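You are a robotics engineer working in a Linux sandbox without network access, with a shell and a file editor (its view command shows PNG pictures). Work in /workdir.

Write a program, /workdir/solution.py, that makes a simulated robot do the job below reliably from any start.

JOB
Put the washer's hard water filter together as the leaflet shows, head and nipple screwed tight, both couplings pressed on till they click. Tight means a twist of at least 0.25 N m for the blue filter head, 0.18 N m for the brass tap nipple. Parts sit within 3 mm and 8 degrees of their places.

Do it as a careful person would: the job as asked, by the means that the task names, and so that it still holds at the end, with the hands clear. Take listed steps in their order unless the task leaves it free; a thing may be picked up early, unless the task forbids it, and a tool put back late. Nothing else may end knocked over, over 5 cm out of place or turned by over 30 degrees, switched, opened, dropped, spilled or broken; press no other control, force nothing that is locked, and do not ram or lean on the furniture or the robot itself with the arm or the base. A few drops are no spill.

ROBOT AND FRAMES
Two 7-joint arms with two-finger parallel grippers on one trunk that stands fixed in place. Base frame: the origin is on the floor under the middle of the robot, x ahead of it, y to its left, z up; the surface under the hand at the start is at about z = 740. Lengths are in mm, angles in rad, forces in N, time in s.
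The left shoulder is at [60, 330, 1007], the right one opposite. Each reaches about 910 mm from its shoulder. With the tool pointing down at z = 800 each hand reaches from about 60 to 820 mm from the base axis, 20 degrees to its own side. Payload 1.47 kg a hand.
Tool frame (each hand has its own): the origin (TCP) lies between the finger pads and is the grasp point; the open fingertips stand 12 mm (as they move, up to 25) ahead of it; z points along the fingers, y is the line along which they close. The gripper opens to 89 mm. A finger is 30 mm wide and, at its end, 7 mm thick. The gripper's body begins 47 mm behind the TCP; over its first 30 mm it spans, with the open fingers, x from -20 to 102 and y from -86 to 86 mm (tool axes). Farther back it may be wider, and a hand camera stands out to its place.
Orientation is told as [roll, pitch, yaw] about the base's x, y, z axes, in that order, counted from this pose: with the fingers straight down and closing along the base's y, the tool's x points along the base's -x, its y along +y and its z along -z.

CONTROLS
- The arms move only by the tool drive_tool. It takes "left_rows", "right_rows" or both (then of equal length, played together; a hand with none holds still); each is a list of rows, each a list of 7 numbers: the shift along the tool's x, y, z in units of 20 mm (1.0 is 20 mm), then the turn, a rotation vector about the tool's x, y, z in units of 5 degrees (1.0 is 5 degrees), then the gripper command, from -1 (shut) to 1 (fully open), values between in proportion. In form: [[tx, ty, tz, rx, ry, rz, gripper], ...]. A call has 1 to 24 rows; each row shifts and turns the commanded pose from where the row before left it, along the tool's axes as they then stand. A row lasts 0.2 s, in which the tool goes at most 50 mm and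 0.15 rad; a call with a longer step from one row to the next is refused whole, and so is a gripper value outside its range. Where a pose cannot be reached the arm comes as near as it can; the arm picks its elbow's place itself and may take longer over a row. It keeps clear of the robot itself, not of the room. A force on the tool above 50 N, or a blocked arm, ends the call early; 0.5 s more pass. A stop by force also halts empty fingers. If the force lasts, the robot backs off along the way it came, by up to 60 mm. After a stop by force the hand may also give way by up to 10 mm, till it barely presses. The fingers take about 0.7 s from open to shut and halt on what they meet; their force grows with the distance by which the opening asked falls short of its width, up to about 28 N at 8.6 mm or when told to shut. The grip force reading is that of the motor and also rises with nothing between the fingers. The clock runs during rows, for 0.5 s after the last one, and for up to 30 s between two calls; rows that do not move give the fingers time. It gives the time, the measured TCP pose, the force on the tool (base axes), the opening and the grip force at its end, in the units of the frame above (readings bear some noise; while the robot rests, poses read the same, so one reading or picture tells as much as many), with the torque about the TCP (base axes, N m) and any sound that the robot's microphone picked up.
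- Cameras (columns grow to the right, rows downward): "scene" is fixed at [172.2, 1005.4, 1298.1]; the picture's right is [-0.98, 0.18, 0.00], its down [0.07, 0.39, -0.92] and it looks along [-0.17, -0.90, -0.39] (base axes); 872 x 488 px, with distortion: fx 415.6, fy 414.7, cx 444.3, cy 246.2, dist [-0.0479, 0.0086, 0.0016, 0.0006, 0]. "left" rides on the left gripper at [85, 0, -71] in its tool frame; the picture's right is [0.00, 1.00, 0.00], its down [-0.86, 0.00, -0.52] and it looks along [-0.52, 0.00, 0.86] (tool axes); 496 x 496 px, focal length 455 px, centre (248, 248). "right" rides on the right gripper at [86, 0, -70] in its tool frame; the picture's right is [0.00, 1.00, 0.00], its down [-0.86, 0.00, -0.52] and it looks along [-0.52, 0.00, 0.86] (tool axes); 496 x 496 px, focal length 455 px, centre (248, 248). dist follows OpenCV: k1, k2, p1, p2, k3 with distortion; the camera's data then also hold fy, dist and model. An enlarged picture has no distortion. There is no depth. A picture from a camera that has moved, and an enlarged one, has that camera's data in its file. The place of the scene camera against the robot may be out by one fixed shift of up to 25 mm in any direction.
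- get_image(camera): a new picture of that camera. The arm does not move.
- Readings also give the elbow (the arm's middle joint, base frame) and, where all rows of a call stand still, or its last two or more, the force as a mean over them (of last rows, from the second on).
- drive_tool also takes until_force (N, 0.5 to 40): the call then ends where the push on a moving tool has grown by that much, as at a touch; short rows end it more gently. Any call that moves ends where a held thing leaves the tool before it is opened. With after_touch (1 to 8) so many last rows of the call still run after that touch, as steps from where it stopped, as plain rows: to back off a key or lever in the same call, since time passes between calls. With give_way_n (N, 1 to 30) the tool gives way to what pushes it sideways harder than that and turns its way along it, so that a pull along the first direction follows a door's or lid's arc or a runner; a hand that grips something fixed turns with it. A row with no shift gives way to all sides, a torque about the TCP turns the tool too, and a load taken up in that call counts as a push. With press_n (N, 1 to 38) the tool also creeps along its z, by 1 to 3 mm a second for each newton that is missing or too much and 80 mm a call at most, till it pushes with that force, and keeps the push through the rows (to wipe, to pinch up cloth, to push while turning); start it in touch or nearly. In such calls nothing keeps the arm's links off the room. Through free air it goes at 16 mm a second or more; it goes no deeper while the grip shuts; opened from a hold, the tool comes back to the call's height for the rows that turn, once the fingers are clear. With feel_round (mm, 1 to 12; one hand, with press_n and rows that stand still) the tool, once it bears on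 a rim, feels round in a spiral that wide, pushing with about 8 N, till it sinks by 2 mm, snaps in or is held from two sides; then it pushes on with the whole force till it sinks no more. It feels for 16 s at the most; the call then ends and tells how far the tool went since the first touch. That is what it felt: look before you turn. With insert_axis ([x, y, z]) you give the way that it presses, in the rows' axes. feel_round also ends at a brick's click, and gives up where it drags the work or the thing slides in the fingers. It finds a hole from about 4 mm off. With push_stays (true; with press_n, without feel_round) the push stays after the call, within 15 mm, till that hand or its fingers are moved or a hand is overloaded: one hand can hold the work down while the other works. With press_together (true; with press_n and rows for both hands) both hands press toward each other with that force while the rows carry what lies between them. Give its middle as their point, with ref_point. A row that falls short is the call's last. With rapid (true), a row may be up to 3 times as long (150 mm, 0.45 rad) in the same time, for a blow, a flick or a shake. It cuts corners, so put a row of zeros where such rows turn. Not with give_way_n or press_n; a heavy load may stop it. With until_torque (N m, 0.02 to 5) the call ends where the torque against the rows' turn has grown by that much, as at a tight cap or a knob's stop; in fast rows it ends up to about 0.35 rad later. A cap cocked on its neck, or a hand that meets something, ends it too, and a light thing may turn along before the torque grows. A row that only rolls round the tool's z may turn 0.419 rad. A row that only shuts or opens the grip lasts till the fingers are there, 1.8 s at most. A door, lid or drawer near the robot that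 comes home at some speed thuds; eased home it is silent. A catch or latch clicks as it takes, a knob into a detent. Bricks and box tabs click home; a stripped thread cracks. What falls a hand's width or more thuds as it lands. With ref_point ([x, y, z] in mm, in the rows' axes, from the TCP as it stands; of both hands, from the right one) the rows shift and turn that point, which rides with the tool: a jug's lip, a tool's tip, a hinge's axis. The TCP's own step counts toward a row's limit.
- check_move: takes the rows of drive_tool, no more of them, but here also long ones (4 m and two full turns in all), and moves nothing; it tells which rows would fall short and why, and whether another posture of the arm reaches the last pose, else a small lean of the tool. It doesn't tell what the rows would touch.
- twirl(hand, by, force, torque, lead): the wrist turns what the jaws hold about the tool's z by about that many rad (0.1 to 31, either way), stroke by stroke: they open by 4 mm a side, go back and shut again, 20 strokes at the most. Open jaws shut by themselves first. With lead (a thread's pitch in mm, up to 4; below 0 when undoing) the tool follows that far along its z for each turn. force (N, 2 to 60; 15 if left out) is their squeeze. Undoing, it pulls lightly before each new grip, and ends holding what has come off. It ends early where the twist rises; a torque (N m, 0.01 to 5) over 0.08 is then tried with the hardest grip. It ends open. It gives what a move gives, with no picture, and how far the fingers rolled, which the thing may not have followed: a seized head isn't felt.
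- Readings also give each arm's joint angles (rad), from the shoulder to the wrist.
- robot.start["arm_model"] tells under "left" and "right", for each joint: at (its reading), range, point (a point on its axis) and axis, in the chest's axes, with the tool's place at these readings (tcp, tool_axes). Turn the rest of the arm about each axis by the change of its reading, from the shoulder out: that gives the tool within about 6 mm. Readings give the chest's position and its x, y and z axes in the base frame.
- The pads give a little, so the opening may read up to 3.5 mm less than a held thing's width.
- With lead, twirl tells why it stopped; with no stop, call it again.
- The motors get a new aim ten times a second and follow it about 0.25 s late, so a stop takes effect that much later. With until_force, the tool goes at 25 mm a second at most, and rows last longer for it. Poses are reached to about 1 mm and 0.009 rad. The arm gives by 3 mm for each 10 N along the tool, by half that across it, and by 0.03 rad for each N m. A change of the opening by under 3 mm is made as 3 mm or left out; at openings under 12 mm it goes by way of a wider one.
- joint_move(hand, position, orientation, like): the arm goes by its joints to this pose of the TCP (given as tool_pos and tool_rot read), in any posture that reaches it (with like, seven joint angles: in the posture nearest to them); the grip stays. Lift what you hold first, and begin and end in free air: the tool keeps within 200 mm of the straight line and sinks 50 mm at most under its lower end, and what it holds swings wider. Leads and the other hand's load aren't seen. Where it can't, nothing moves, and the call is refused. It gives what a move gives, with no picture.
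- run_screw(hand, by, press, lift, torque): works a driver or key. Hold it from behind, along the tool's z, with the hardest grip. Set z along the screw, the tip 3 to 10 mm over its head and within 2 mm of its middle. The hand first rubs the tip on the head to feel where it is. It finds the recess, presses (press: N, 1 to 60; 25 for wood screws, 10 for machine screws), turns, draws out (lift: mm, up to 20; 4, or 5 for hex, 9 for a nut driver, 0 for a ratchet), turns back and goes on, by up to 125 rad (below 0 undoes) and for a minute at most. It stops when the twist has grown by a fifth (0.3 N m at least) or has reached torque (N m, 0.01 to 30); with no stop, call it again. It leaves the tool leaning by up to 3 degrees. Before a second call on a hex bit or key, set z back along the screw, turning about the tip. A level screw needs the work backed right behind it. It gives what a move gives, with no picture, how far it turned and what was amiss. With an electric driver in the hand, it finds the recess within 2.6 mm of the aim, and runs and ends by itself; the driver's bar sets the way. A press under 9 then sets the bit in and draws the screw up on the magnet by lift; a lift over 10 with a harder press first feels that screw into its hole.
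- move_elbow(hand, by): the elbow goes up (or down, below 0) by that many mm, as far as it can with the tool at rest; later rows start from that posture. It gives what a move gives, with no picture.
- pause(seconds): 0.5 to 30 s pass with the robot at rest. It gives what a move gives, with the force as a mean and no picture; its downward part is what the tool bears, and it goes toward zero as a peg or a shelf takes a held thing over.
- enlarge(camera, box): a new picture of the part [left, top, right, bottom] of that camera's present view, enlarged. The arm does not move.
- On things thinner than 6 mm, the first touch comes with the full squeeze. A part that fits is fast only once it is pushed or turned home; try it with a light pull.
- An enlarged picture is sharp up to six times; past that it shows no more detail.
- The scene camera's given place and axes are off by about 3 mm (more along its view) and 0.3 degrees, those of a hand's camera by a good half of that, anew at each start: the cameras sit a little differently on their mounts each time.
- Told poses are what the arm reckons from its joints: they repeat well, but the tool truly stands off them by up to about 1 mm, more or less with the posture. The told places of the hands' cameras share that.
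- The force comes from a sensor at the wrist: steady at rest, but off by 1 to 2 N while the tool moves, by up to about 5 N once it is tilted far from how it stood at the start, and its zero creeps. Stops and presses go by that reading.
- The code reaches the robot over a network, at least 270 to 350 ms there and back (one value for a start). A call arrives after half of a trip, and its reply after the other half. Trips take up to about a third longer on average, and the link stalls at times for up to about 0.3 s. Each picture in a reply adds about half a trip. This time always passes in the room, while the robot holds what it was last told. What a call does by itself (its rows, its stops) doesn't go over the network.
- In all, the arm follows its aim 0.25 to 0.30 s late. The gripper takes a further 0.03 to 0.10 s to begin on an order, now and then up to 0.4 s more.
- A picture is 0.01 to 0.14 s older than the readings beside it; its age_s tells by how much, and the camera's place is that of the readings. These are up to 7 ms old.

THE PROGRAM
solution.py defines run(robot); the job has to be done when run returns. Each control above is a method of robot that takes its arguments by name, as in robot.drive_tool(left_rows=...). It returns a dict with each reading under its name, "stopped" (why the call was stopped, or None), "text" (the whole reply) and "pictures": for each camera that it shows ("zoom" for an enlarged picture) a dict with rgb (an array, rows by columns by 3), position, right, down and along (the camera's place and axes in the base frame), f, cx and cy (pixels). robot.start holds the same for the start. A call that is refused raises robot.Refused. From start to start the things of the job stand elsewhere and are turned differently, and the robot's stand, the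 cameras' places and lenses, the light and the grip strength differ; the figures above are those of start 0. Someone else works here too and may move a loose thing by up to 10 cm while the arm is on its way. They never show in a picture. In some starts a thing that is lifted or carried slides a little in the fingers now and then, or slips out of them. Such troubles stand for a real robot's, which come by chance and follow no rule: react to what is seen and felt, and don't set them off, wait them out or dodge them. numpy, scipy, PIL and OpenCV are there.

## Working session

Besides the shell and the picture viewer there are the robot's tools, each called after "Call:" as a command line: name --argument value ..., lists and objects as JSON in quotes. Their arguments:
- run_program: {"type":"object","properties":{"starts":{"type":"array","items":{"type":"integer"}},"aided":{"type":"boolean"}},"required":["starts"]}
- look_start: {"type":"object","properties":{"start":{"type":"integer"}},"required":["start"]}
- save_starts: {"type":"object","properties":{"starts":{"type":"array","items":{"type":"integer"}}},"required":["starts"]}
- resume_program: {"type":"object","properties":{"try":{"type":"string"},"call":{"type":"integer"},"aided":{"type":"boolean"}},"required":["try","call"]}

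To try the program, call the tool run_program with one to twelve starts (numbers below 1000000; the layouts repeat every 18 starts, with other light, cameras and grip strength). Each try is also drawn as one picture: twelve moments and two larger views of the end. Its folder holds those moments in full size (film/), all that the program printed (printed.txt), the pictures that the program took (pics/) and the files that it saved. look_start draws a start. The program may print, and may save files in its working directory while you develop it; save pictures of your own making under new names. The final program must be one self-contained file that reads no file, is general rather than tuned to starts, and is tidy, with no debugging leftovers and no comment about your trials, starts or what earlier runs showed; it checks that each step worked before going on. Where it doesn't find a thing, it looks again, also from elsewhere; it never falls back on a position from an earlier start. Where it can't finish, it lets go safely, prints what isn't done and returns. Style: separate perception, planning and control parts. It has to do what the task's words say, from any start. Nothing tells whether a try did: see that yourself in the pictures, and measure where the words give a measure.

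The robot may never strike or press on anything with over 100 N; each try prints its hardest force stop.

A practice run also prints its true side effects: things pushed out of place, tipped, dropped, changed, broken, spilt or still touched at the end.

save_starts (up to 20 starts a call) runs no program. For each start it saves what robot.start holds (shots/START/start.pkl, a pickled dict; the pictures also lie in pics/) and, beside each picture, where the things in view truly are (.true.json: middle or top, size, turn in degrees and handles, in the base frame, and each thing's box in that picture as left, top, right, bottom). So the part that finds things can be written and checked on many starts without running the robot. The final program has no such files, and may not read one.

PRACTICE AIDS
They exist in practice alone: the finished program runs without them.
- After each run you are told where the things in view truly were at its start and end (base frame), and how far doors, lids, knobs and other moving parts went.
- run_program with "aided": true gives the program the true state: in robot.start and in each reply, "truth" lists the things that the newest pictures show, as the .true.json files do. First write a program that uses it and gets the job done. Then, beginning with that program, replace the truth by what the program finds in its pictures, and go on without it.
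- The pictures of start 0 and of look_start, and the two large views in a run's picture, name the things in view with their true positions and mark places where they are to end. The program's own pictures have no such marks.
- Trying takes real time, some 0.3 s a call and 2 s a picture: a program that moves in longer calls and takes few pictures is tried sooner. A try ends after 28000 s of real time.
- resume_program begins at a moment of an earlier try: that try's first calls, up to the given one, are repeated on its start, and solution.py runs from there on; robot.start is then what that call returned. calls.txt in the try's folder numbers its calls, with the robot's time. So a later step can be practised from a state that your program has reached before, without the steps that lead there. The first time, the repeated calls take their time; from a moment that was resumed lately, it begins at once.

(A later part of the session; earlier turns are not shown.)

```bash
cd /workdir && cat src/4_control.py
```

```text
# =====================================================================================
# Control
# =====================================================================================

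FULLY_OPEN = 89.0
TOUCH = 3.5  # N
PRESS = 34.0  # N


class Refusal(Trouble):
    """The robot would not make a move."""


class Link:
    """The line to the robot; it keeps the newest readings."""

    def __init__(self, robot):
        self.robot, self.reading = robot, robot.start

    def call(self, control, **arguments):
        try:
            reply = getattr(self.robot, control)(**arguments)
        except self.robot.Refused as refusal:
            raise Refusal(f"{control} was refused: {refusal}") from None
        if "left_tool_pos" in reply:
            self.reading = reply
        return reply


class Hand:
    """One arm with its gripper and camera. `aim` is the commanded pose, `load` what it holds."""

    def __init__(self, link, side):
        self.link, self.side = link, side
        start = link.reading
        self.arm = Arm(start["arm_model"][side], Pose(np.array(start["chest position"], float), np.transpose(start["chest axes"])))
        self.lens = Lens(start["pictures"][side], self.pose)
        self.aim, self.asked = self.pose, min(self.opening, FULLY_OPEN)
        self.load = None
        self.steadying = False

    def _read(self, name):
        return np.array(self.link.reading[f"{self.side}_{name}"], float)

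    @property
    def pose(self):
        return Pose(self._read("tool_pos"), Rotation.from_euler("xyz", self._read("tool_rot")).as_matrix() @ TOOL_DOWN)

    @property
    def opening(self):
        return float(self._read("opening"))

    @property
    def joints(self):
        return self._read("joint angles")

    @property
    def load_height(self):
        return float((self.pose @ self.load.pose).p[2] - TABLE)

    def twist(self, readings):
        """The mean torque about the vertical, at rest."""
        total = 0.0
        for _ in range(readings):
            self.link.call("pause", seconds=0.5)
            total += self._read("wrist_torque")[2]
        return total / readings

    def view(self, focus, radius=None):
        """A picture: the whole view, or an enlargement of a ball round the focus."""
        if radius is None:
            picture = self.link.call("get_image", camera=self.side)["pictures"][self.side]
        else:
            box = self.lens.box_round(self.pose, focus, radius)
            picture = self.link.call("enlarge", camera=self.side, box=box)["pictures"]["zoom"]
        if self.lens.cast is None:
            self.lens.learn_cast(picture)
        return View(picture, self.lens, self.opening, focus)

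    def _check_load(self):
        if self.load and self.opening < self.asked + 1.5:
            raise Trouble(f"the {self.load.part.name} has slipped")

    def follow(self, poses, **guards):
        """Go through the poses, one row each; return the robot's replies."""
        replies = []
        for first in range(0, len(poses), 24):
            batch = poses[first:first + 24]
            steps = [start.inverse() @ end for start, end in zip([self.aim, *batch], batch)]
            rows = [[*map(float, step.p / 20), *map(float, turn_between(np.eye(3), step.R) / (5 * DEG)),
                     float(2 * self.asked / FULLY_OPEN - 1)] for step in steps]
            replies.append(self.link.call("drive_tool", **{f"{self.side}_rows": rows}, **guards))
            strayed = np.linalg.norm(self.pose.p - batch[-1].p) > 3 and "until_force" not in guards
            self.aim = self.pose if replies[-1]["stopped"] or strayed else batch[-1]
            self._check_load()
            if replies[-1]["stopped"]:
                break
        return replies

    @staticmethod
    def line(start, goal, step):
        rotation = turn_between(start.R, goal.R)
        count = int(max(np.linalg.norm(goal.p - start.p) / step, np.linalg.norm(rotation) / 0.14)) + 1
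        return [Pose(start.p + k * (goal.p - start.p), turn(k * rotation) @ start.R) for k in np.arange(1, count + 1) / count]

    def slide(self, goal, step=20.0):
        """Go straight to the goal, through free air."""
        stopped = self.follow(self.line(self.aim, goal, step))[-1]["stopped"]
        if stopped:
            raise Trouble(stopped)

    def feel(self, goal, slow=10.0, force=TOUCH):
        """Go straight toward the goal, the last stretch slowly; tell whether something was touched."""
        way = goal.p - self.aim.p
        brink = goal.shifted(-unit(way) * slow)
        quick = self.line(self.aim, brink, 10.0) if np.linalg.norm(way) > slow + 2 else []
        poses = quick + self.line(brink if quick else self.aim, goal, 1.3)
        return bool(self.follow(poses, until_force=force)[-1]["stopped"])

    def trim(self, goal):
        """Go to the goal and take up what the arm falls short of it by."""
        self.slide(goal)
        short = goal.p - self.pose.p
        if np.linalg.norm(short[:2]) > 0.25:
            self.slide(self.aim.shifted(short))

    def swing(self, goal, angles):
        """Go to the goal by the joints."""
        reply = self.link.call("joint_move", hand=self.side, position=goal.p.tolist(), like=angles.tolist(),
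                               orientation=Rotation.from_matrix(goal.R @ TOOL_DOWN).as_euler("xyz").tolist())
        self.aim = self.pose if reply["stopped"] else goal
        self._check_load()
        if reply["stopped"]:
            raise Trouble(reply["stopped"])

    def open_to(self, width):
        if abs(width - self.asked) > 1:
            self.asked = float(np.clip(width, 0, FULLY_OPEN))
            self.follow([self.aim])

    def close_on(self, width):
        """Squeeze something this wide; tell whether it is there."""
        self.open_to(max(width - 11, 4.5))
        return max(width - 4.5, self.asked + 1.5) < self.opening < width + 3.5

    def let_go(self, width):
        self.load = None
        self.open_to(width)


class Mover:
    """Takes the hands about the room."""

    def __init__(self, planner):
        self.planner, self.hands = planner, planner.hands

    def _go(self, hand, goal):
        if np.linalg.norm(goal.p - hand.pose.p) < 2 and np.linalg.norm(turn_between(hand.pose.R, goal.R)) < 0.03:
            return
        for route in islice(self.planner.routes(hand, goal), 6):
            try:
                for pose, angles in route:
                    hand.swing(pose, angles)
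                return
            except Refusal:
                continue
        raise NoWay(f"no clear way for the {hand.side} hand")

    def park(self, hand):
        side = np.sign(hand.arm.shoulder[1])
        self._go(hand, Pose(np.array([280.0, 365.0 * side, 1080.0]), tool_axes(-side * 80 * DEG)))

    def travel(self, hand, goal):
        """Take a hand to the goal, with the other one out of the way unless it is needed."""
        other = next(h for h in self.hands if h is not hand)
        if not other.steadying:
            try:
                self.park(other)
            except NoWay:
                self.park(hand)
                self.park(other)
        self._go(hand, goal)


class Scout:
    """Points the cameras at things and keeps the world up to date with what they show."""

    SURVEY = ((500, 130, 185), (480, -130, 175), (440, -410, 150), (660, -300, 165))

    def __init__(self, world, mover):
        self.world, self.mover, self.hands = world, mover, mover.hands

    def _view_from(self, target, distance, slope, heading):
        hands = self.hands[:1] if target[1] > 60 else self.hands[1:]
        hand, pose = self.mover.planner.viewpoint(hands, target, distance, slope, heading)
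        hand.open_to(FULLY_OPEN)
        self.mover.travel(hand, pose)
        return hand, hand.view(target)

    def _recognise(self, hand, view, wanted):
        """Look closely at each spot that might be a wanted part, and keep the best sighting of each."""
        things = self.world.things

        def vacant(place):
            taken = (thing.middle for thing in things.values() if thing.match > 0.62 or thing.part not in wanted)
            return self.world.room.holds(place) and all(level_distance(place, other) > 28 for other in taken)

        guesses = sorted((guess for part in wanted for guess in detect(view, part, vacant)), key=likelihood, reverse=True)
        visited = []
        for guess in guesses:
            needed = things[guess.part].match - 0.1 if guess.part in things else 0.3
            if guess.match < needed or not vacant(guess.middle) or any(level_distance(guess.middle, v) < 20 for v in visited):
                continue
            visited.append(guess.middle)
            best = identify(hand.view(guess.middle, 95 if guess.part is BOWL else 48), guess)
            if best.part in wanted and best.match > (things[best.part].match if best.part in things else GOOD_MATCH):
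                things[best.part] = best

    def survey(self):
        """Look over the whole table."""
        for x, y, heading in self.SURVEY:
            hand, view = self._view_from(np.array([x, y, TABLE]), 560, 66 * DEG, heading * DEG)
            self.world.room.add(view)
            self._recognise(hand, view, [BOWL] + [step.part for step in LEAFLET])
        if not self.world.things:
            raise Trouble("none of the parts is to be seen")
        self.world.room.measure(self.world.things.values())

    def locate(self, part):
        """The part; if its place isn't known, it is looked for where it was and then everywhere."""
        lookouts = [(self.world.last_seen[part], 400, 70, 180)] if part in self.world.last_seen else []
        lookouts += [((x, y), 560, 66, heading) for x, y, heading in self.SURVEY]
        lookouts += [((x, y), 430, 60, 180 - np.sign(y) * 60) for x in (380, 620) for y in (-380, -130, 130)]
        for place, distance, slope, heading in lookouts:
            if part in self.world.things:
                break
            try:
                self._recognise(*self._view_from(at_height(place, TABLE), distance, slope * DEG, heading * DEG), [part])
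            except Trouble:
                continue
        if part not in self.world.things:
            raise Trouble(f"the {part.name} is nowhere to be seen")
        return self.world.things[part]

    def _view_past_load(self, hand, focus, radius):
        view = hand.view(focus, radius)
        if hand.load:
            view.cover((view.tool @ hand.load.pose).apply(outline_points(hand.load.part)), 1.5)
        return view

    def confirm(self, hand, part):
        """Look at a part from where the hand is; it has to be about where it was."""
        thing = self.world.things[part]
        focus, radius = (thing.pose.apply([15, 0, 35]), 85) if part is BOWL else (thing.middle, part.shape.radius + 28)
        seen = recheck(self._view_past_load(hand, focus, radius), thing)
        if seen.match < (FAIR_MATCH if level_distance(seen.middle, thing.middle) < 5 else GOOD_MATCH):
            self.world.forget(part)
            raise Trouble(f"the {part.name} is not where it was")
        self.world.things[part] = seen
        return seen

    def sight_landmark(self, hand, part=None):
        """Measure where the seat for this part is, and put the bowl there."""
        for again in (False, True):
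            if again or part is GREY_COUPLING:
                self.confirm(hand, BOWL)
            landmark = self.world.landmark(part)
            view = self._view_past_load(hand, landmark.middle, landmark.part.shape.radius + 14)
            seen = fit_landmark(view, landmark)
            if seen.match > FAIR_MATCH:
                bowl = self.world.things[BOWL]
                self.world.things[BOWL] = replace(bowl, pose=bowl.pose.shifted(at_height(seen.pose.p - landmark.pose.p, 0)))
                return view, seen
        raise Trouble(f"the {landmark.part.name} does not show clearly")

    def sight_load(self, hand):
        """Measure how the held part sits between the fingers."""
        held = Thing(hand.load.part, hand.pose @ hand.load.pose)
        seen = fit_in_hand(hand.view(held.middle, held.part.shape.radius + 20), hand.load)
        if seen.match < POOR_MATCH:
            raise Trouble(f"the {held.part.name} does not show clearly in the hand")
        hand.load = seen

    def calibrate(self, hand):
        """Learn how the hand's camera truly sits, from opposite views of the top of the filter."""
        if hand.lens.calibrated:
            return
        landmark = self.world.landmark()
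        top = landmark.pose.p + UP * (landmark.part.shape.height + 16)
        hand.open_to(FULLY_OPEN)
        sightings = []
        for pose in self.mover.planner.opposite_views(hand, top):
            self.mover.travel(hand, pose)
            if not sightings:
                self.confirm(hand, BOWL)
            view, seen = self.sight_landmark(hand)
            sightings.append((view, seen.middle))
        hand.lens.calibrate(sightings)
        if not hand.lens.calibrated:
            raise Trouble("the views of the bowl do not agree")

    def sight_seated(self, hand, step):
        """The part as it sits on its seat, seen from where the hand is; None if it isn't there."""
        self.sight_landmark(hand, step.part)
        seat = self.world.seat(step.part, (step.home + step.mouth) / 2)
        view = hand.view(seat.middle, (step.mouth - step.home + step.part.shape.height) / 3 + step.part.shape.radius + 8)
        seen = fit_height(view, seat, step.home - 3, step.mouth + 4)
        return seen if seen.match > POOR_MATCH else None


class Worker:
    """Handles the parts: takes, sets down, seats, screws and presses them."""

    SEARCH = ((0, 0), (0, 0), (0.9, 0), (-0.9, 0), (0, 0.9), (0, -0.9))

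    def __init__(self, world, mover, scout):
        self.world, self.mover, self.scout, self.planner = world, mover, scout, mover.planner
        self.left, self.right = mover.hands

    @staticmethod
    def _close_in(hand, pose, width, what):
        """From the standoff, come in along the fingers and squeeze."""
        hand.slide(backed_off(pose, STANDOFF - 15))
        if hand.feel(pose, 5.0, 5.0) and np.linalg.norm(hand.pose.p - pose.p) > 2:
            raise Trouble(f"the fingers met something on their way to the {what}")
        if not hand.close_on(width):
            raise Trouble(f"the fingers missed the {what}")

    def take(self, grasp):
        """Make the grasp, after a close look, and lift the thing a little."""
        hand, part = grasp.hand, grasp.load.part
        believed = self.world.things[part]
        hand.open_to(min(hand.asked, grasp.opening))
        self.mover.travel(hand, backed_off(grasp.pose))
        hand.open_to(grasp.opening)
        seen = self.scout.confirm(hand, part)
        swivel = wrap(seen.heading - believed.heading)
        if np.linalg.norm(seen.middle - believed.middle) > 9 or max(abs(swivel), abs(seen.tilt - believed.tilt)) > 10 * DEG:
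            raise Replan
        correction = Pose(at_height(seen.middle, believed.middle[2]), tilted(swivel)) @ Pose(-believed.middle, np.eye(3))
        pose = correction @ grasp.pose
        self._close_in(hand, pose, grasp.width, part.name)
        if part is RING and seen.pose.p[2] > TABLE + REST_HEIGHT / 2 and self.world.rest is None:
            self.world.rest = seen.middle
        hand.load = grasp.load
        if part is not BOWL:
            self.world.forget(part)
        hand.slide(hand.aim.shifted(UP * 28), 10.0)

    def set_down(self, hand, goal):
        pose = goal.pose @ hand.load.pose.inverse()
        self.mover.travel(hand, pose.shifted(UP * 28))
        hand.feel(pose.shifted(-UP * 6), 12.0)
        part, width = hand.load.part, hand.opening
        self.world.things[part] = goal if goal.tilt > 30 * DEG or part is BOWL else resting(part, goal.pose.p, 0.0, 0.0)
        hand.let_go(width + (10 if part is RING else 18))
        hand.slide(backed_off(hand.aim), 12.0)

    def move(self, grasp, goals_for):
        """Take a thing and set it down at the best of the goals."""
        self.take(grasp)
        if grasp.load.part is not BOWL:
            self.scout.sight_load(grasp.hand)
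        self.set_down(grasp.hand, self.planner.landing(grasp.hand, goals_for))

    def _line_up(self, hand, step):
        """Wait over the seat, measure seat and load, and give the pose that puts one on the other."""
        def over_mouth():
            axis = hand.pose.R @ hand.load.pose.z
            axes = turn(np.cross(axis, UP) / np.sinc(angle_between(axis, UP) / np.pi)) @ hand.pose.R
            return Pose(self.world.seat(step.part, step.mouth).pose.p - axes @ hand.load.pose.p, axes)

        poses, costs = self.planner.seatings(hand, step, hand.load, hand.opening)
        costs += [0.3 * np.linalg.norm(turn_between(hand.pose.R, pose.R)) for pose in poses]
        self.mover.travel(hand, cheapest(poses, costs, f"fit the {step.part.name}").shifted(HOVER * UP))
        self.scout.sight_landmark(hand, step.part)
        self.scout.sight_load(hand)
        if angle_between(hand.pose.R @ hand.load.pose.z, UP) > 8 * DEG:
            return None
        return over_mouth()

    def seat(self, hand, step):
        """Lower the held part into its seat, press it home if it is a coupling, and let go."""
        depth = step.mouth - step.lodged
        for offset in self.SEARCH:
            mouth = self._line_up(hand, step)
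            if mouth is None:
                continue
            hand.trim(mouth.shifted(mouth.R[:, :2] @ offset + 6 * UP))
            hand.feel(hand.aim.shifted(-UP * (6 + depth + 1.5)), 99.0)
            if hand.load_height < step.lodged + min(depth / 2, 2.0) or step.part is RING:
                break
            hand.slide(hand.aim.shifted(UP * (HOVER + step.mouth - hand.load_height)))
        else:
            raise Trouble(f"the {step.part.name} does not go into its seat")
        if step.clicks:
            self._press_home(hand, step)
        elif not step.pitch:
            hand.slide(hand.pose.shifted(0.4 * UP))
        self.world.fitted[step.part] = step.lodged if step.pitch else step.home
        hand.let_go(hand.opening + (8 if step.part is RING else 12))
        hand.slide(backed_off(hand.aim), 12.0)
        hand.open_to(70)

    def _press_home(self, hand, step):
        goal = hand.aim.shifted(-UP * (hand.load_height - step.home + 14))
        replies = hand.follow(hand.line(hand.aim, goal, 1.2), until_force=PRESS)
        hand.slide(hand.pose)
        if any("click" in reply["text"] for reply in replies):
            self.world.clicked.add(step.part)

    def steady_bowl(self):
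        """Pinch the base with the left hand."""
        hand = self.left
        pose = self.planner.hold_pose(self.world.things[BOWL].pose)
        if not np.isfinite(self.planner.rate_landings(hand, [pose], HOLD_OPENING, [BOWL])[0]):
            raise Trouble("no way to hold the base")
        hand.open_to(HOLD_OPENING)
        self.mover.travel(hand, backed_off(pose))
        self._close_in(hand, self.planner.hold_pose(self.scout.confirm(hand, BOWL).pose), 2 * BASE_HALF_WIDTH, "base")
        hand.steadying = True

    def free_bowl(self):
        self.left.open_to(HOLD_OPENING)
        self.left.steadying = False
        self.left.slide(backed_off(self.left.aim), 12.0)

    def screw(self, step):
        """Turn the part down its thread, stroke by stroke, and tighten it."""
        hand, part = self.right, step.part

        def grip_point():
            return self.world.seat(part, self.world.fitted[part] + part.tips + finger_reach(part.width)).pose.p

        hand.open_to(part.width + 12)
        start = self.planner.stroke_start(hand, grip_point())
        self.mover.travel(hand, backed_off(start))
        self.scout.sight_landmark(hand)
        self._close_in(hand, Pose(grip_point(), start.R), part.width, part.name)
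        feed = step.pitch * STROKE / (2 * np.pi)
        for _ in range(int((step.lodged - step.home) / feed) + 8):
            first = hand.aim
            sink = min(feed, self.world.fitted[part] - step.home)
            stroke = [first.rolled(k * STROKE).shifted(-k * sink * UP) for k in np.arange(1, 19) / 18]
            tight = hand.follow(stroke, until_torque=0.6 * step.twist)[-1]["stopped"] and self._tighten(hand, step)
            self.world.fitted[part] = max(self.world.fitted[part] - (first.p[2] - hand.aim.p[2]), step.home)
            hand.open_to(part.width + 12)
            if tight:
                hand.slide(backed_off(Pose(hand.aim.p, start.R)), 12.0)
                return
            hand.slide(Pose(grip_point(), start.R))
            if not hand.close_on(part.width):
                raise Trouble(f"the fingers missed the {part.name}")
        raise Trouble(f"the {part.name} does not get tight")

    @staticmethod
    def _tighten(hand, step):
        """Turn on in small steps until the twist is there; False if it doesn't build up."""
        for _ in range(16):
            twist = hand.twist(2)
            if twist > step.twist - 0.04 and (twist + 2 * hand.twist(4)) / 3 > step.twist - 0.02:
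                return True
            hand.slide(hand.aim.rolled(np.clip(12 * (step.twist - twist), 1.0, 3.0) * DEG))
        return False

    def make_safe(self):
        """After a mishap: get the hands away from things, and put down what they hold."""
        for hand in (self.right, self.left):
            if hand.load:
                load, hand.load = hand.load, None
                self.world.last_seen[load.part] = hand.pose.p
                if hand.opening < hand.asked + 1.5:
                    hand.open_to(0)
                if hand.opening > 3:
                    hand.load = load
                elif load.part is BOWL:
                    self.world.forget(BOWL)
            elif hand.asked < hand.opening - 1.5:
                hand.open_to(hand.opening + 12)
            hand.steadying = False
            if hand.pose.p[2] < TABLE + 220:
                hand.feel(backed_off(hand.aim, 55), 0.0, 15.0)
            if hand.load:
                self.set_down(hand, self.planner.put_aside(hand))
```

```bash
cd /workdir && cat src/5_job.py dev/trace.py dev/build.sh dev/resume.sh dev/lg.sh dev/show.py dev/fake.py
```

```text
# =====================================================================================
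# The job
# =====================================================================================


class Job:
    """Works through the leaflet, checking each step and trying it again if need be."""

    TRIES = 9

    def __init__(self, robot):
        link = Link(robot)
        self.world = World()
        self.planner = Planner(self.world, (Hand(link, "left"), Hand(link, "right")))
        self.mover = Mover(self.planner)
        self.scout = Scout(self.world, self.mover)
        self.worker = Worker(self.world, self.mover, self.scout)
        self.done = []

    def persist(self, action, *arguments):
        """Do something, making things safe and starting it anew after each mishap."""
        for _ in range(self.TRIES):
            try:
                return action(*arguments)
            except Replan:
                continue
            except Trouble as trouble:
                print(f"Trying again: {trouble}.")
                self.tidy(self.worker.make_safe)
        raise Trouble("too many tries")

    @staticmethod
    def tidy(action, *arguments):
        try:
            action(*arguments)
        except Trouble as trouble:
            print(f"While clearing up: {trouble}.")

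    def station_bowl(self):
        """See to it that the bowl stands where both hands can work on it."""
        bowl = self.scout.locate(BOWL)
        if self.world.station is None or level_distance(bowl.pose.p, self.world.station) > 15:
            move = self.planner.move_to_station()
            if move:
                self.worker.move(*move)
            self.world.station = self.world.things[BOWL].pose.p

    def fetch(self, step):
        """Get the part into a hand, upright; stand it up or shift it first if it needs that."""
        for _ in range(4):
            thing = self.scout.locate(step.part)
            if thing.tilt < 30 * DEG:
                grasp = self.planner.grasp_to_fit(thing, step)
                if grasp:
                    self.scout.calibrate(grasp.hand)
                    self.worker.take(grasp)
                    return grasp.hand
                move = self.planner.shift(thing)
            else:
                try:
                    move = self.planner.stand_up(thing)
                except Trouble:
                    move = self.planner.shift(thing)
            self.worker.move(*move)
        raise Trouble(f"the {step.part.name} does not stay upright")

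    def check(self, hand, step, highest):
        """See that the part sits on its seat, no higher than this."""
        seen = self.scout.sight_seated(hand, step)
        if seen is None:
            del self.world.fitted[step.part]
            self.world.last_seen[step.part] = self.world.things[BOWL].pose.p
            raise Trouble(f"the {step.part.name} is not on its seat")
        self.world.fitted[step.part] = height = seen.pose.p[2] - TABLE
        if height > highest:
            raise Trouble(f"the {step.part.name} sits {height - step.home:.0f} mm too high")

    def fit(self, step):
        if step.part not in self.world.fitted:
            self.station_bowl()
            self.scout.calibrate(self.worker.right)
            hand = self.fetch(step)
            self.worker.seat(hand, step)
            self.check(hand, step, (step.lodged if step.pitch else step.home) + 2.5)
        if step.pitch:
            self.worker.steady_bowl()
            self.worker.screw(step)
            self.check(self.worker.right, step, step.home + 2.5)
            self.worker.free_bowl()

    def run(self):
        try:
            self.persist(self.scout.survey)
            for step in LEAFLET:
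                self.persist(self.fit, step)
                self.done.append(step)
        except Trouble as trouble:
            print(f"Giving up: {trouble}.")
        for hand in self.planner.hands:
            self.tidy(self.mover.park, hand)
        undone = [step.part.name for step in LEAFLET if step not in self.done]
        print(f"Not fitted: {', '.join(undone)}." if undone else "The filter is put together.")


def run(robot):
    Job(robot).run()


# ---------------- dev trace ----------------
import pickle as _pk, time as _tm, traceback as _tb, json as _js
np.set_printoptions(precision=1, suppress=True, linewidth=200)
_L = open("log.txt", "w"); _S = {"n": 0, "pic": 0, "truth": {}, "fits": [], "depth": 0, "clock": 0}
_TN = {'steel strainer': STRAINER, 'white pleated cartridge': WHITE_CARTRIDGE, 'green divider': DIVIDER, 'orange descaler cartridge': ORANGE_CARTRIDGE, 'black sealing ring': RING, 'blue filter head': HEAD, 'red screen washer': WASHER, 'brass tap nipple': NIPPLE, 'yellow hose coupling': YELLOW_COUPLING, 'grey hose coupling': GREY_COUPLING, 'clear filter bowl': BOWL}
def _log(*a):
    print(f"{_S['n']:4d} {_S['clock']:6.1f}", *a, file=_L, flush=True)
_call = Link.call
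def _traced(self, control, **k):
    try:
        r = _call(self, control, **k)
    except Trouble as e:
        _log("REFUSED", control, e); raise
    _S["n"] += 1; _S["clock"] = r.get("clock", _S["clock"])
    if control in ("get_image", "enlarge"):
        _S["pic"] += 1
        t = r.get("truth") or []
        t = t["things"] if isinstance(t, dict) else t
        _S["truth"] = {_TN[x["name"]]: x for x in t if x["name"] in _TN}
        return r
    side = k.get("hand") or ("left" if "left_rows" in k else "right")
    extra = [l for l in r["text"].split("\n") if l and not l.startswith(("left_", "right_", "chest", "clock", "head pan", "left joints", "right joints"))]
    rows = k.get(side + "_rows"); R = Rotation.from_euler("xyz", r[side + "_tool_rot"]).as_matrix() @ TOOL_DOWN
    what = f"rows{len(rows)} g{(rows[-1][6] + 1) * 44.5:.0f}" + "".join(f" {a[6]}{v:.2g}" for a, v in k.items() if a.startswith("until")) if rows else control[:5]
    dq = f" dq{np.abs(np.array(k['like']) - r[side + '_joint angles']).max():.2f}" if "like" in k else ""
    _log("   ", side[0].upper(), what, r[side + "_tool_pos"], f"h{heading_of(R[:, 0]) / DEG:.0f} l{angle_between(-R[:, 2], UP) / DEG:.0f}{dq}", "F", r[side + "_wrist_force"], "T", r[side + "_wrist_torque"], "o", r[side + "_opening"], " | ".join(e[:18] if e.startswith("stopped in row") and "as was asked" in e else e[:170] for e in extra))
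    return r
Link.call = _traced
_vinit = View.__init__
def _vi(self, picture, lens, opening, focus):
    self.rec = dict(pic=_S["pic"], mount=(lens.mount.p, lens.mount.R), cast=lens.cast, error=lens.error, calibrated=lens.calibrated, opening=opening, focus=focus, covers=None)
    self.truth = _S["truth"]; _vinit(self, picture, lens, opening, focus); self.rec["covers"] = []
View.__init__ = _vi
_vc = View.cover
def _cover(self, points, margin=0.0):
    if self.rec["covers"] is not None: self.rec["covers"].append((points, margin))
    _vc(self, points, margin)
View.cover = _cover
def _flat(t): return (t.part.name, t.pose.p, t.pose.R, t.match)
def _wrapfit(name):
    f = globals()[name]
    def g(view, thing, *a):
        _S["depth"] += 1
        try: out = f(view, thing, *a)
        finally: _S["depth"] -= 1
        if _S["depth"]: return out
        w, b = out, thing
        if name == "fit_in_hand": w, b = (Thing(t.part, view.tool @ t.pose) for t in (out, thing))
        part = BOWL if out.part in (FLANGE, SPIGOT) else out.part
        t = view.truth.get(part); note = ""
        if t:
            c = np.array(t["centre"], float); m = w.middle
            if part is BOWL:
                c = c + (36 if out.part is SPIGOT else -20) * level(t["yaw"] * DEG); c[2] = m[2]
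            note = f"err {m - c} true tilt {t['tilt']}" + (f" yaw {t['yaw']}" if part is BOWL else "")
        _log(f"  {name} p{view.rec['pic']} {out.part.name} m{out.match:.2f} at {w.middle} tilt {w.tilt / DEG:.1f} h{w.heading / DEG:.0f} moved {w.middle - b.middle}", note)
        _S["fits"].append(dict(view.rec, fn=name, thing=_flat(thing), args=a, out=_flat(out), truth=t))
        return out
    globals()[name] = g
for _n in ("identify", "recheck", "fit_landmark", "fit_in_hand", "fit_height"): _wrapfit(_n)
def _show(x):
    if isinstance(x, Step): return x.part.name
    if isinstance(x, Part): return x.name
    if isinstance(x, Hand): return x.side
    if isinstance(x, Thing): return f"{x.part.name}@{x.middle} t{x.tilt / DEG:.0f} h{x.heading / DEG:.0f}"
    if isinstance(x, Grasp): return f"{x.hand.side} {x.load.part.name} cost {x.cost:.1f}"
    return ""
def _wrapm(cls, name):
    f = getattr(cls, name)
    def g(self, *a):
        _log(f"{name.upper()}", *map(_show, a))
        try: return f(self, *a)
        except Trouble as e:
            if not getattr(e, "told", 0): _log("TROUBLE", type(e).__name__, e); e.told = 1
            raise
    setattr(cls, name, g)
for _c, _ns in ((Job, "fit station_bowl"), (Worker, "take set_down seat screw steady_bowl make_safe"), (Scout, "survey")):
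    for _n in _ns.split(): _wrapm(_c, _n)
_cal = Lens.calibrate
def _calib(self, s):
    r = _cal(self, s); _log("CALIBRATED", f"{r:.2f}", self.error[:3], self.error[3:] * 1000); return r
Lens.calibrate = _calib
# checkpoints
import io as _io, base64 as _b64, zlib as _zl
def _named():
    d = {k: v for k, v in globals().items() if isinstance(v, (Part, Step)) or (isinstance(v, type) and v.__module__ == Job.__module__)}
    d.update({f"step{i}": s for i, s in enumerate(LEAFLET)}); return d
def _dumps(job):
    ids = {id(v): k for k, v in _named().items()}; ids[id(job.planner.hands[0].link.robot)] = "robot"; ids[id(job.planner.hands[0].link.reading)] = "reading"
    ids[id(job.world.room.cells)] = "cells"; ids[id(job.world.room.colours)] = "colours"
    class P(_pk.Pickler):
        def persistent_id(self, o): return ids.get(id(o))
    f = _io.BytesIO(); P(f).dump(job); return _b64.b64encode(_zl.compress(f.getvalue())).decode()
def _loads(blob, robot):
    d = dict(_named(), robot=robot, reading=robot.start, cells=Room().cells, colours=[])
    class U(_pk.Unpickler):
        def persistent_load(self, k): return d[k]
    return U(_io.BytesIO(_zl.decompress(_b64.b64decode(blob)))).load()
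def _ckpt(cls, name):
    f = getattr(cls, name)
    def g(self, *a):
        if _S.get("job"): open("ckpt.txt", "a").write(f"{_S['n']} {name} {_dumps(_S['job'])}\n")
        return f(self, *a)
    setattr(cls, name, g)
for _c, _n in ((Job, "fit"), (Worker, "seat"), (Worker, "screw")): _ckpt(_c, _n)
_BLOB = None; _EXP = None
def run(robot):
    if _BLOB:
        job = _loads(_BLOB, robot); globals()["_RESUMED"] = 1; Scout.survey = lambda self: None; _S["n"] = _N0
    else: job = _MAKE(robot) if "_MAKE" in globals() else Job(robot)
    job.TRIES = _TRIES; _S["job"] = None
    try:
        if _EXP: _EXP(job)
        else:
            _S["job"] = job
            job.run()
    except Exception:
        _log("CRASH", _tb.format_exc()); print(_tb.format_exc()[-900:])
    r = job.world.room
    _log("END", len(job.done), f"cpu {_tm.process_time():.0f}")
    _pk.dump(dict(fits=_S["fits"], room=(r.near, r.wall, r.back, r.clutter)), open("fits.pkl", "wb"))
#!/bin/bash
# usage: build.sh [tries]  (no argument: the clean program)
cd /workdir; cat src/[0-5]_*.py > solution.py
if [ -n "$1" ]; then cat dev/trace.py >> solution.py; echo "_TRIES = $1" >> solution.py; fi
python3 -c "import ast,sys; ast.parse(open('/workdir/solution.py').read())" && wc -l solution.py
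#!/bin/bash
# resume.sh run call [tries] [experiment.py]
cd /workdir; dev/build.sh ${3:-3} >/dev/null
awk -v n=$2 '$1==n{b=$3} END{if(b=="")exit 1; print "_BLOB = \"" b "\"; _N0 = " n}' runs/$1/ckpt.txt >> solution.py || echo NO CHECKPOINT
[ -n "$4" ] && cat $4 >> solution.py; wc -c solution.py
#!/bin/bash
# lg.sh run from to
awk -v a=$2 -v b=$3 '$1>=a && $1<=b' /workdir/runs/$1/log.txt | sed -E 's/ T \[[^]]*\]//; s/stopped in row ([0-9]+) \([a-z]+ hand\): the (force|torque)[^|]*/STOP\1 /; s/^ *([0-9]+) +[0-9.]+ +/\1 /; s/ moved \[[^]]*\]//; s/  +/ /g' | cut -c1-${W:-170}
"""show.py run pics... [-s size] [-c cols] [-n no overlay]"""
import pickle,argparse,os
exec(open('/workdir/dev/pt.py').read())
PARTS={p.name:p for p in list(globals().values()) if isinstance(p,Part)}
def picfiles(run): return [None]+[f for f in sorted(glob.glob(f'{run}/pics/*.png')) if not os.path.basename(f).startswith('000_')]
def unflat(t): return Thing(PARTS[t[0]],Pose(t[1],t[2]),t[3])
def fits(run): return pickle.load(open(run+'/fits.pkl','rb'))['fits']
def review(run,rec,files=None):
    L=Lens.__new__(Lens); L.mount=Pose(*rec['mount']); L.cast=rec['cast']; L.error=rec['error']; L.calibrated=rec['calibrated']
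    v=View(load((files or picfiles(run))[rec['pic']]),L,rec['opening'],rec['focus'])
    for pts,m in rec['covers']: v.cover(pts,m)
    return v
def world(v,rec,key='out'):
    t=unflat(rec[key]); return Thing(t.part,v.tool@t.pose,t.match) if rec['fn']=='fit_in_hand' else t
def sheet(ims,cols,size,labels=None):
    rows=(len(ims)+cols-1)//cols; S=np.zeros((rows*size,cols*size,3),np.uint8)
    for i,im in enumerate(ims):
        im=cv2.resize(im,(size,size),interpolation=cv2.INTER_AREA)
        if labels: cv2.putText(im,labels[i],(3,13),0,.45,(255,255,0),1)
        S[i//cols*size:][:size,i%cols*size:][:,:size]=im
    Image.fromarray(S).save('/tmp/a.png')
if __name__=='__main__':
    a=argparse.ArgumentParser(); a.add_argument('run'); a.add_argument('p',nargs='+'); a.add_argument('-s',type=int,default=400); a.add_argument('-c',type=int,default=4); a.add_argument('-n',action='store_true'); a=a.parse_args()
    ims=[];labs=[]; run=a.run
    for p in a.p:
        if not p.isdigit(): run=p; continue
        run=glob.glob(f'/workdir/runs/{run}')[0] if not run.startswith('/') else run
        F=picfiles(run); r=[r for r in fits(run) if r['pic']==int(p)]
        if r:
            v=review(run,r[-1],F); ims.append(overlay(v,[] if a.n else [world(v,r[-1])])); labs.append(f"p{p} {r[-1]['out'][0]} {r[-1]['out'][3]:.2f}")
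        else: ims.append(load(F[int(p)])['rgb']); labs.append(f'p{p}')
    sheet(ims,min(a.c,len(ims)),a.s,labs)
"""kinematic dry run of the job's planning, with true places in place of pictures"""
import pickle,sys,json,glob,time
for f in sorted(glob.glob('/workdir/src/[0-5]_*.py')): exec(compile(open(f).read(),f,'exec'))
np.set_printoptions(precision=0,suppress=True,linewidth=200)
TN={'steel strainer':STRAINER,'white pleated cartridge':WHITE_CARTRIDGE,'green divider':DIVIDER,'orange descaler cartridge':ORANGE_CARTRIDGE,'black sealing ring':RING,'blue filter head':HEAD,'red screen washer':WASHER,'brass tap nipple':NIPPLE,'yellow hose coupling':YELLOW_COUPLING,'grey hose coupling':GREY_COUPLING,'clear filter bowl':BOWL}
ROOMS=pickle.load(open('/workdir/dev/rooms.pkl','rb'))
def truth(l):
    T={}
    for f in glob.glob(f'/workdir/shots/{l}/pics/*.true.json'):
        for t in json.load(open(f))['things']: T[t['name']]=t
    for d in glob.glob('/workdir/runs/016_*'):
        if int(d[-2:])%18==l:
            for t in json.load(open(d+'/truth.json')): T.update(t)
    return T
class Fake:
    class Refused(Exception): pass
    def __init__(s,l):
        s.start=pickle.load(open(f'/workdir/shots/{l}/start.pkl','rb')); s.r=dict(s.start); s.n=0
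    def put(s,side,pose,q):
        s.r=dict(s.r); s.r[side+'_tool_pos']=pose.p; s.r[side+'_tool_rot']=Rotation.from_matrix(pose.R@TOOL_DOWN).as_euler('xyz'); s.r[side+'_joint angles']=q; s.r['stopped']=None; s.r['text']='click'; return s.r
    def joint_move(s,hand,position,orientation,like):
        s.n+=1; return s.put(hand,Pose(np.array(position),Rotation.from_euler('xyz',orientation).as_matrix()@TOOL_DOWN),like)
    def pause(s,seconds): s.r['right_wrist_torque']=[0,0,.4]; return s.r
    def drive_tool(s,**k):
        side='left' if 'left_rows' in k else 'right'; h=s.hands[side=='right']; p=h.aim
        for r in k[side+'_rows']:
            assert np.linalg.norm(r[:3])*20<=50 and np.linalg.norm(r[3:6])*5*DEG<=.15
            p=p@Pose(np.array(r[:3])*20,turn(np.array(r[3:6])*5*DEG))
        q,c=h.arm.solve([p])
        if not np.isfinite(c[0]): print('   unreachable row',side,p.p)
        w=(r[6]+1)*44.5; o=s.r[side+'_opening']; s.put(side,p,q[0])
        s.r[side+'_opening']=max(w,s.w.get(side,0)) if w<o else w
        if 'until_torque' in k: s.r['stopped']='torque'
        return s.r
def dry(l,seed,verbose=False,jitter=0):
    rng=np.random.default_rng(seed); rob=Fake(l); job=Job(rob); rob.hands=job.planner.hands; rob.w={}; W=job.world; notes=[]
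    def survey():
        for x,y,h in Scout.SURVEY: job.scout._view_from(np.array([x,y,TABLE]),560,66*DEG,h*DEG)
        for n,t in truth(l).items():
            if n in TN:
                p=TN[n]; c=np.array(t['centre'])
                W.things[p]=resting(p,c-20*level(t['yaw']*DEG),t['yaw']*DEG,0) if p is BOWL else resting(p,c,rng.uniform(-np.pi,np.pi)*(t['tilt']>30),t['tilt']*DEG,753. if p is RING else TABLE)
        P=np.array([t.middle for t in W.things.values()]); r=W.room
        r.near,r.wall,r.back,r.clutter=ROOMS.get(l,(P[:,0].min()-45,P[:,1].min()-70,r.back*0+P[:,0].max()+55,[]))
        for p in list(W.things):
            if jitter and p is not RING and rng.random()<jitter:
                for _ in range(50):
                    d=level(rng.uniform(0,7))*rng.uniform(30,100); t=W.things[p]
                    if W.room_at((t.middle+d)[None],[p])[0]>(70 if p is BOWL else 40) and min(level_distance(t.middle+d,h.arm.shoulder) for h in rob.hands)<700: W.things[p]=replace(t,pose=t.pose.shifted(d)); break
    job.scout.survey=survey
    Hand.view=lambda *a:None
    job.scout.locate=lambda p:W.things[p]
    job.scout.confirm=lambda h,p:W.things[p]
    job.scout.sight_landmark=lambda h,p=None:(None,W.landmark(p))
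    job.scout.sight_load=lambda h:None
    job.scout.sight_seated=lambda h,st:W.seat(st.part,W.fitted[st.part] if not h.link.robot.w.get('screwed') else st.home)
    Lens.calibrate=lambda s,x:setattr(s,'calibrated',True)
    co=getattr(Hand,'_co',Hand.close_on); Hand._co=co
    def close_on(s,w): rob.w[s.side]=w; return co(s,w)
    Hand.close_on=close_on
    tk=job.worker.take
    def take(g):
        t=W.things[g.load.part]; notes.append(f"{g.load.part.name.split()[0][:4] if g.load.part not in(HEAD,BOWL) else g.load.part.name[7:]}:{g.hand.side[0]}{angle_between(-g.pose.z,UP)/DEG:.0f}/{g.cost:.0f}"); tk(g)
    job.worker.take=take
    sc=job.worker.screw
    def screw(st): sc(st); W.fitted[st.part]=st.home
    job.worker.screw=screw
    job.TRIES=2; t0=time.time()
    import io,contextlib
    o=io.StringIO()
    with contextlib.redirect_stdout(o): job.run()
    b=W.things[BOWL]
    print(l,'OK ' if len(job.done)==10 else 'FAIL',f'{time.time()-t0:.0f}s jm{rob.n} st{b.pose.p[:2]}{b.heading/DEG:.0f}',' '.join(notes),'' if o.getvalue().startswith('The filter') else '\n   '+o.getvalue().replace('\n',' | '),flush=True)
    return job
if __name__=='__main__':
    for l in eval(sys.argv[1]):
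        if all(n in truth(l) for n in TN): dry(l,int(sys.argv[2]) if len(sys.argv)>2 else 0,jitter=float(sys.argv[3]) if len(sys.argv)>3 else 0)
        else: print(l,'missing',[n for n in TN if n not in truth(l)])
```

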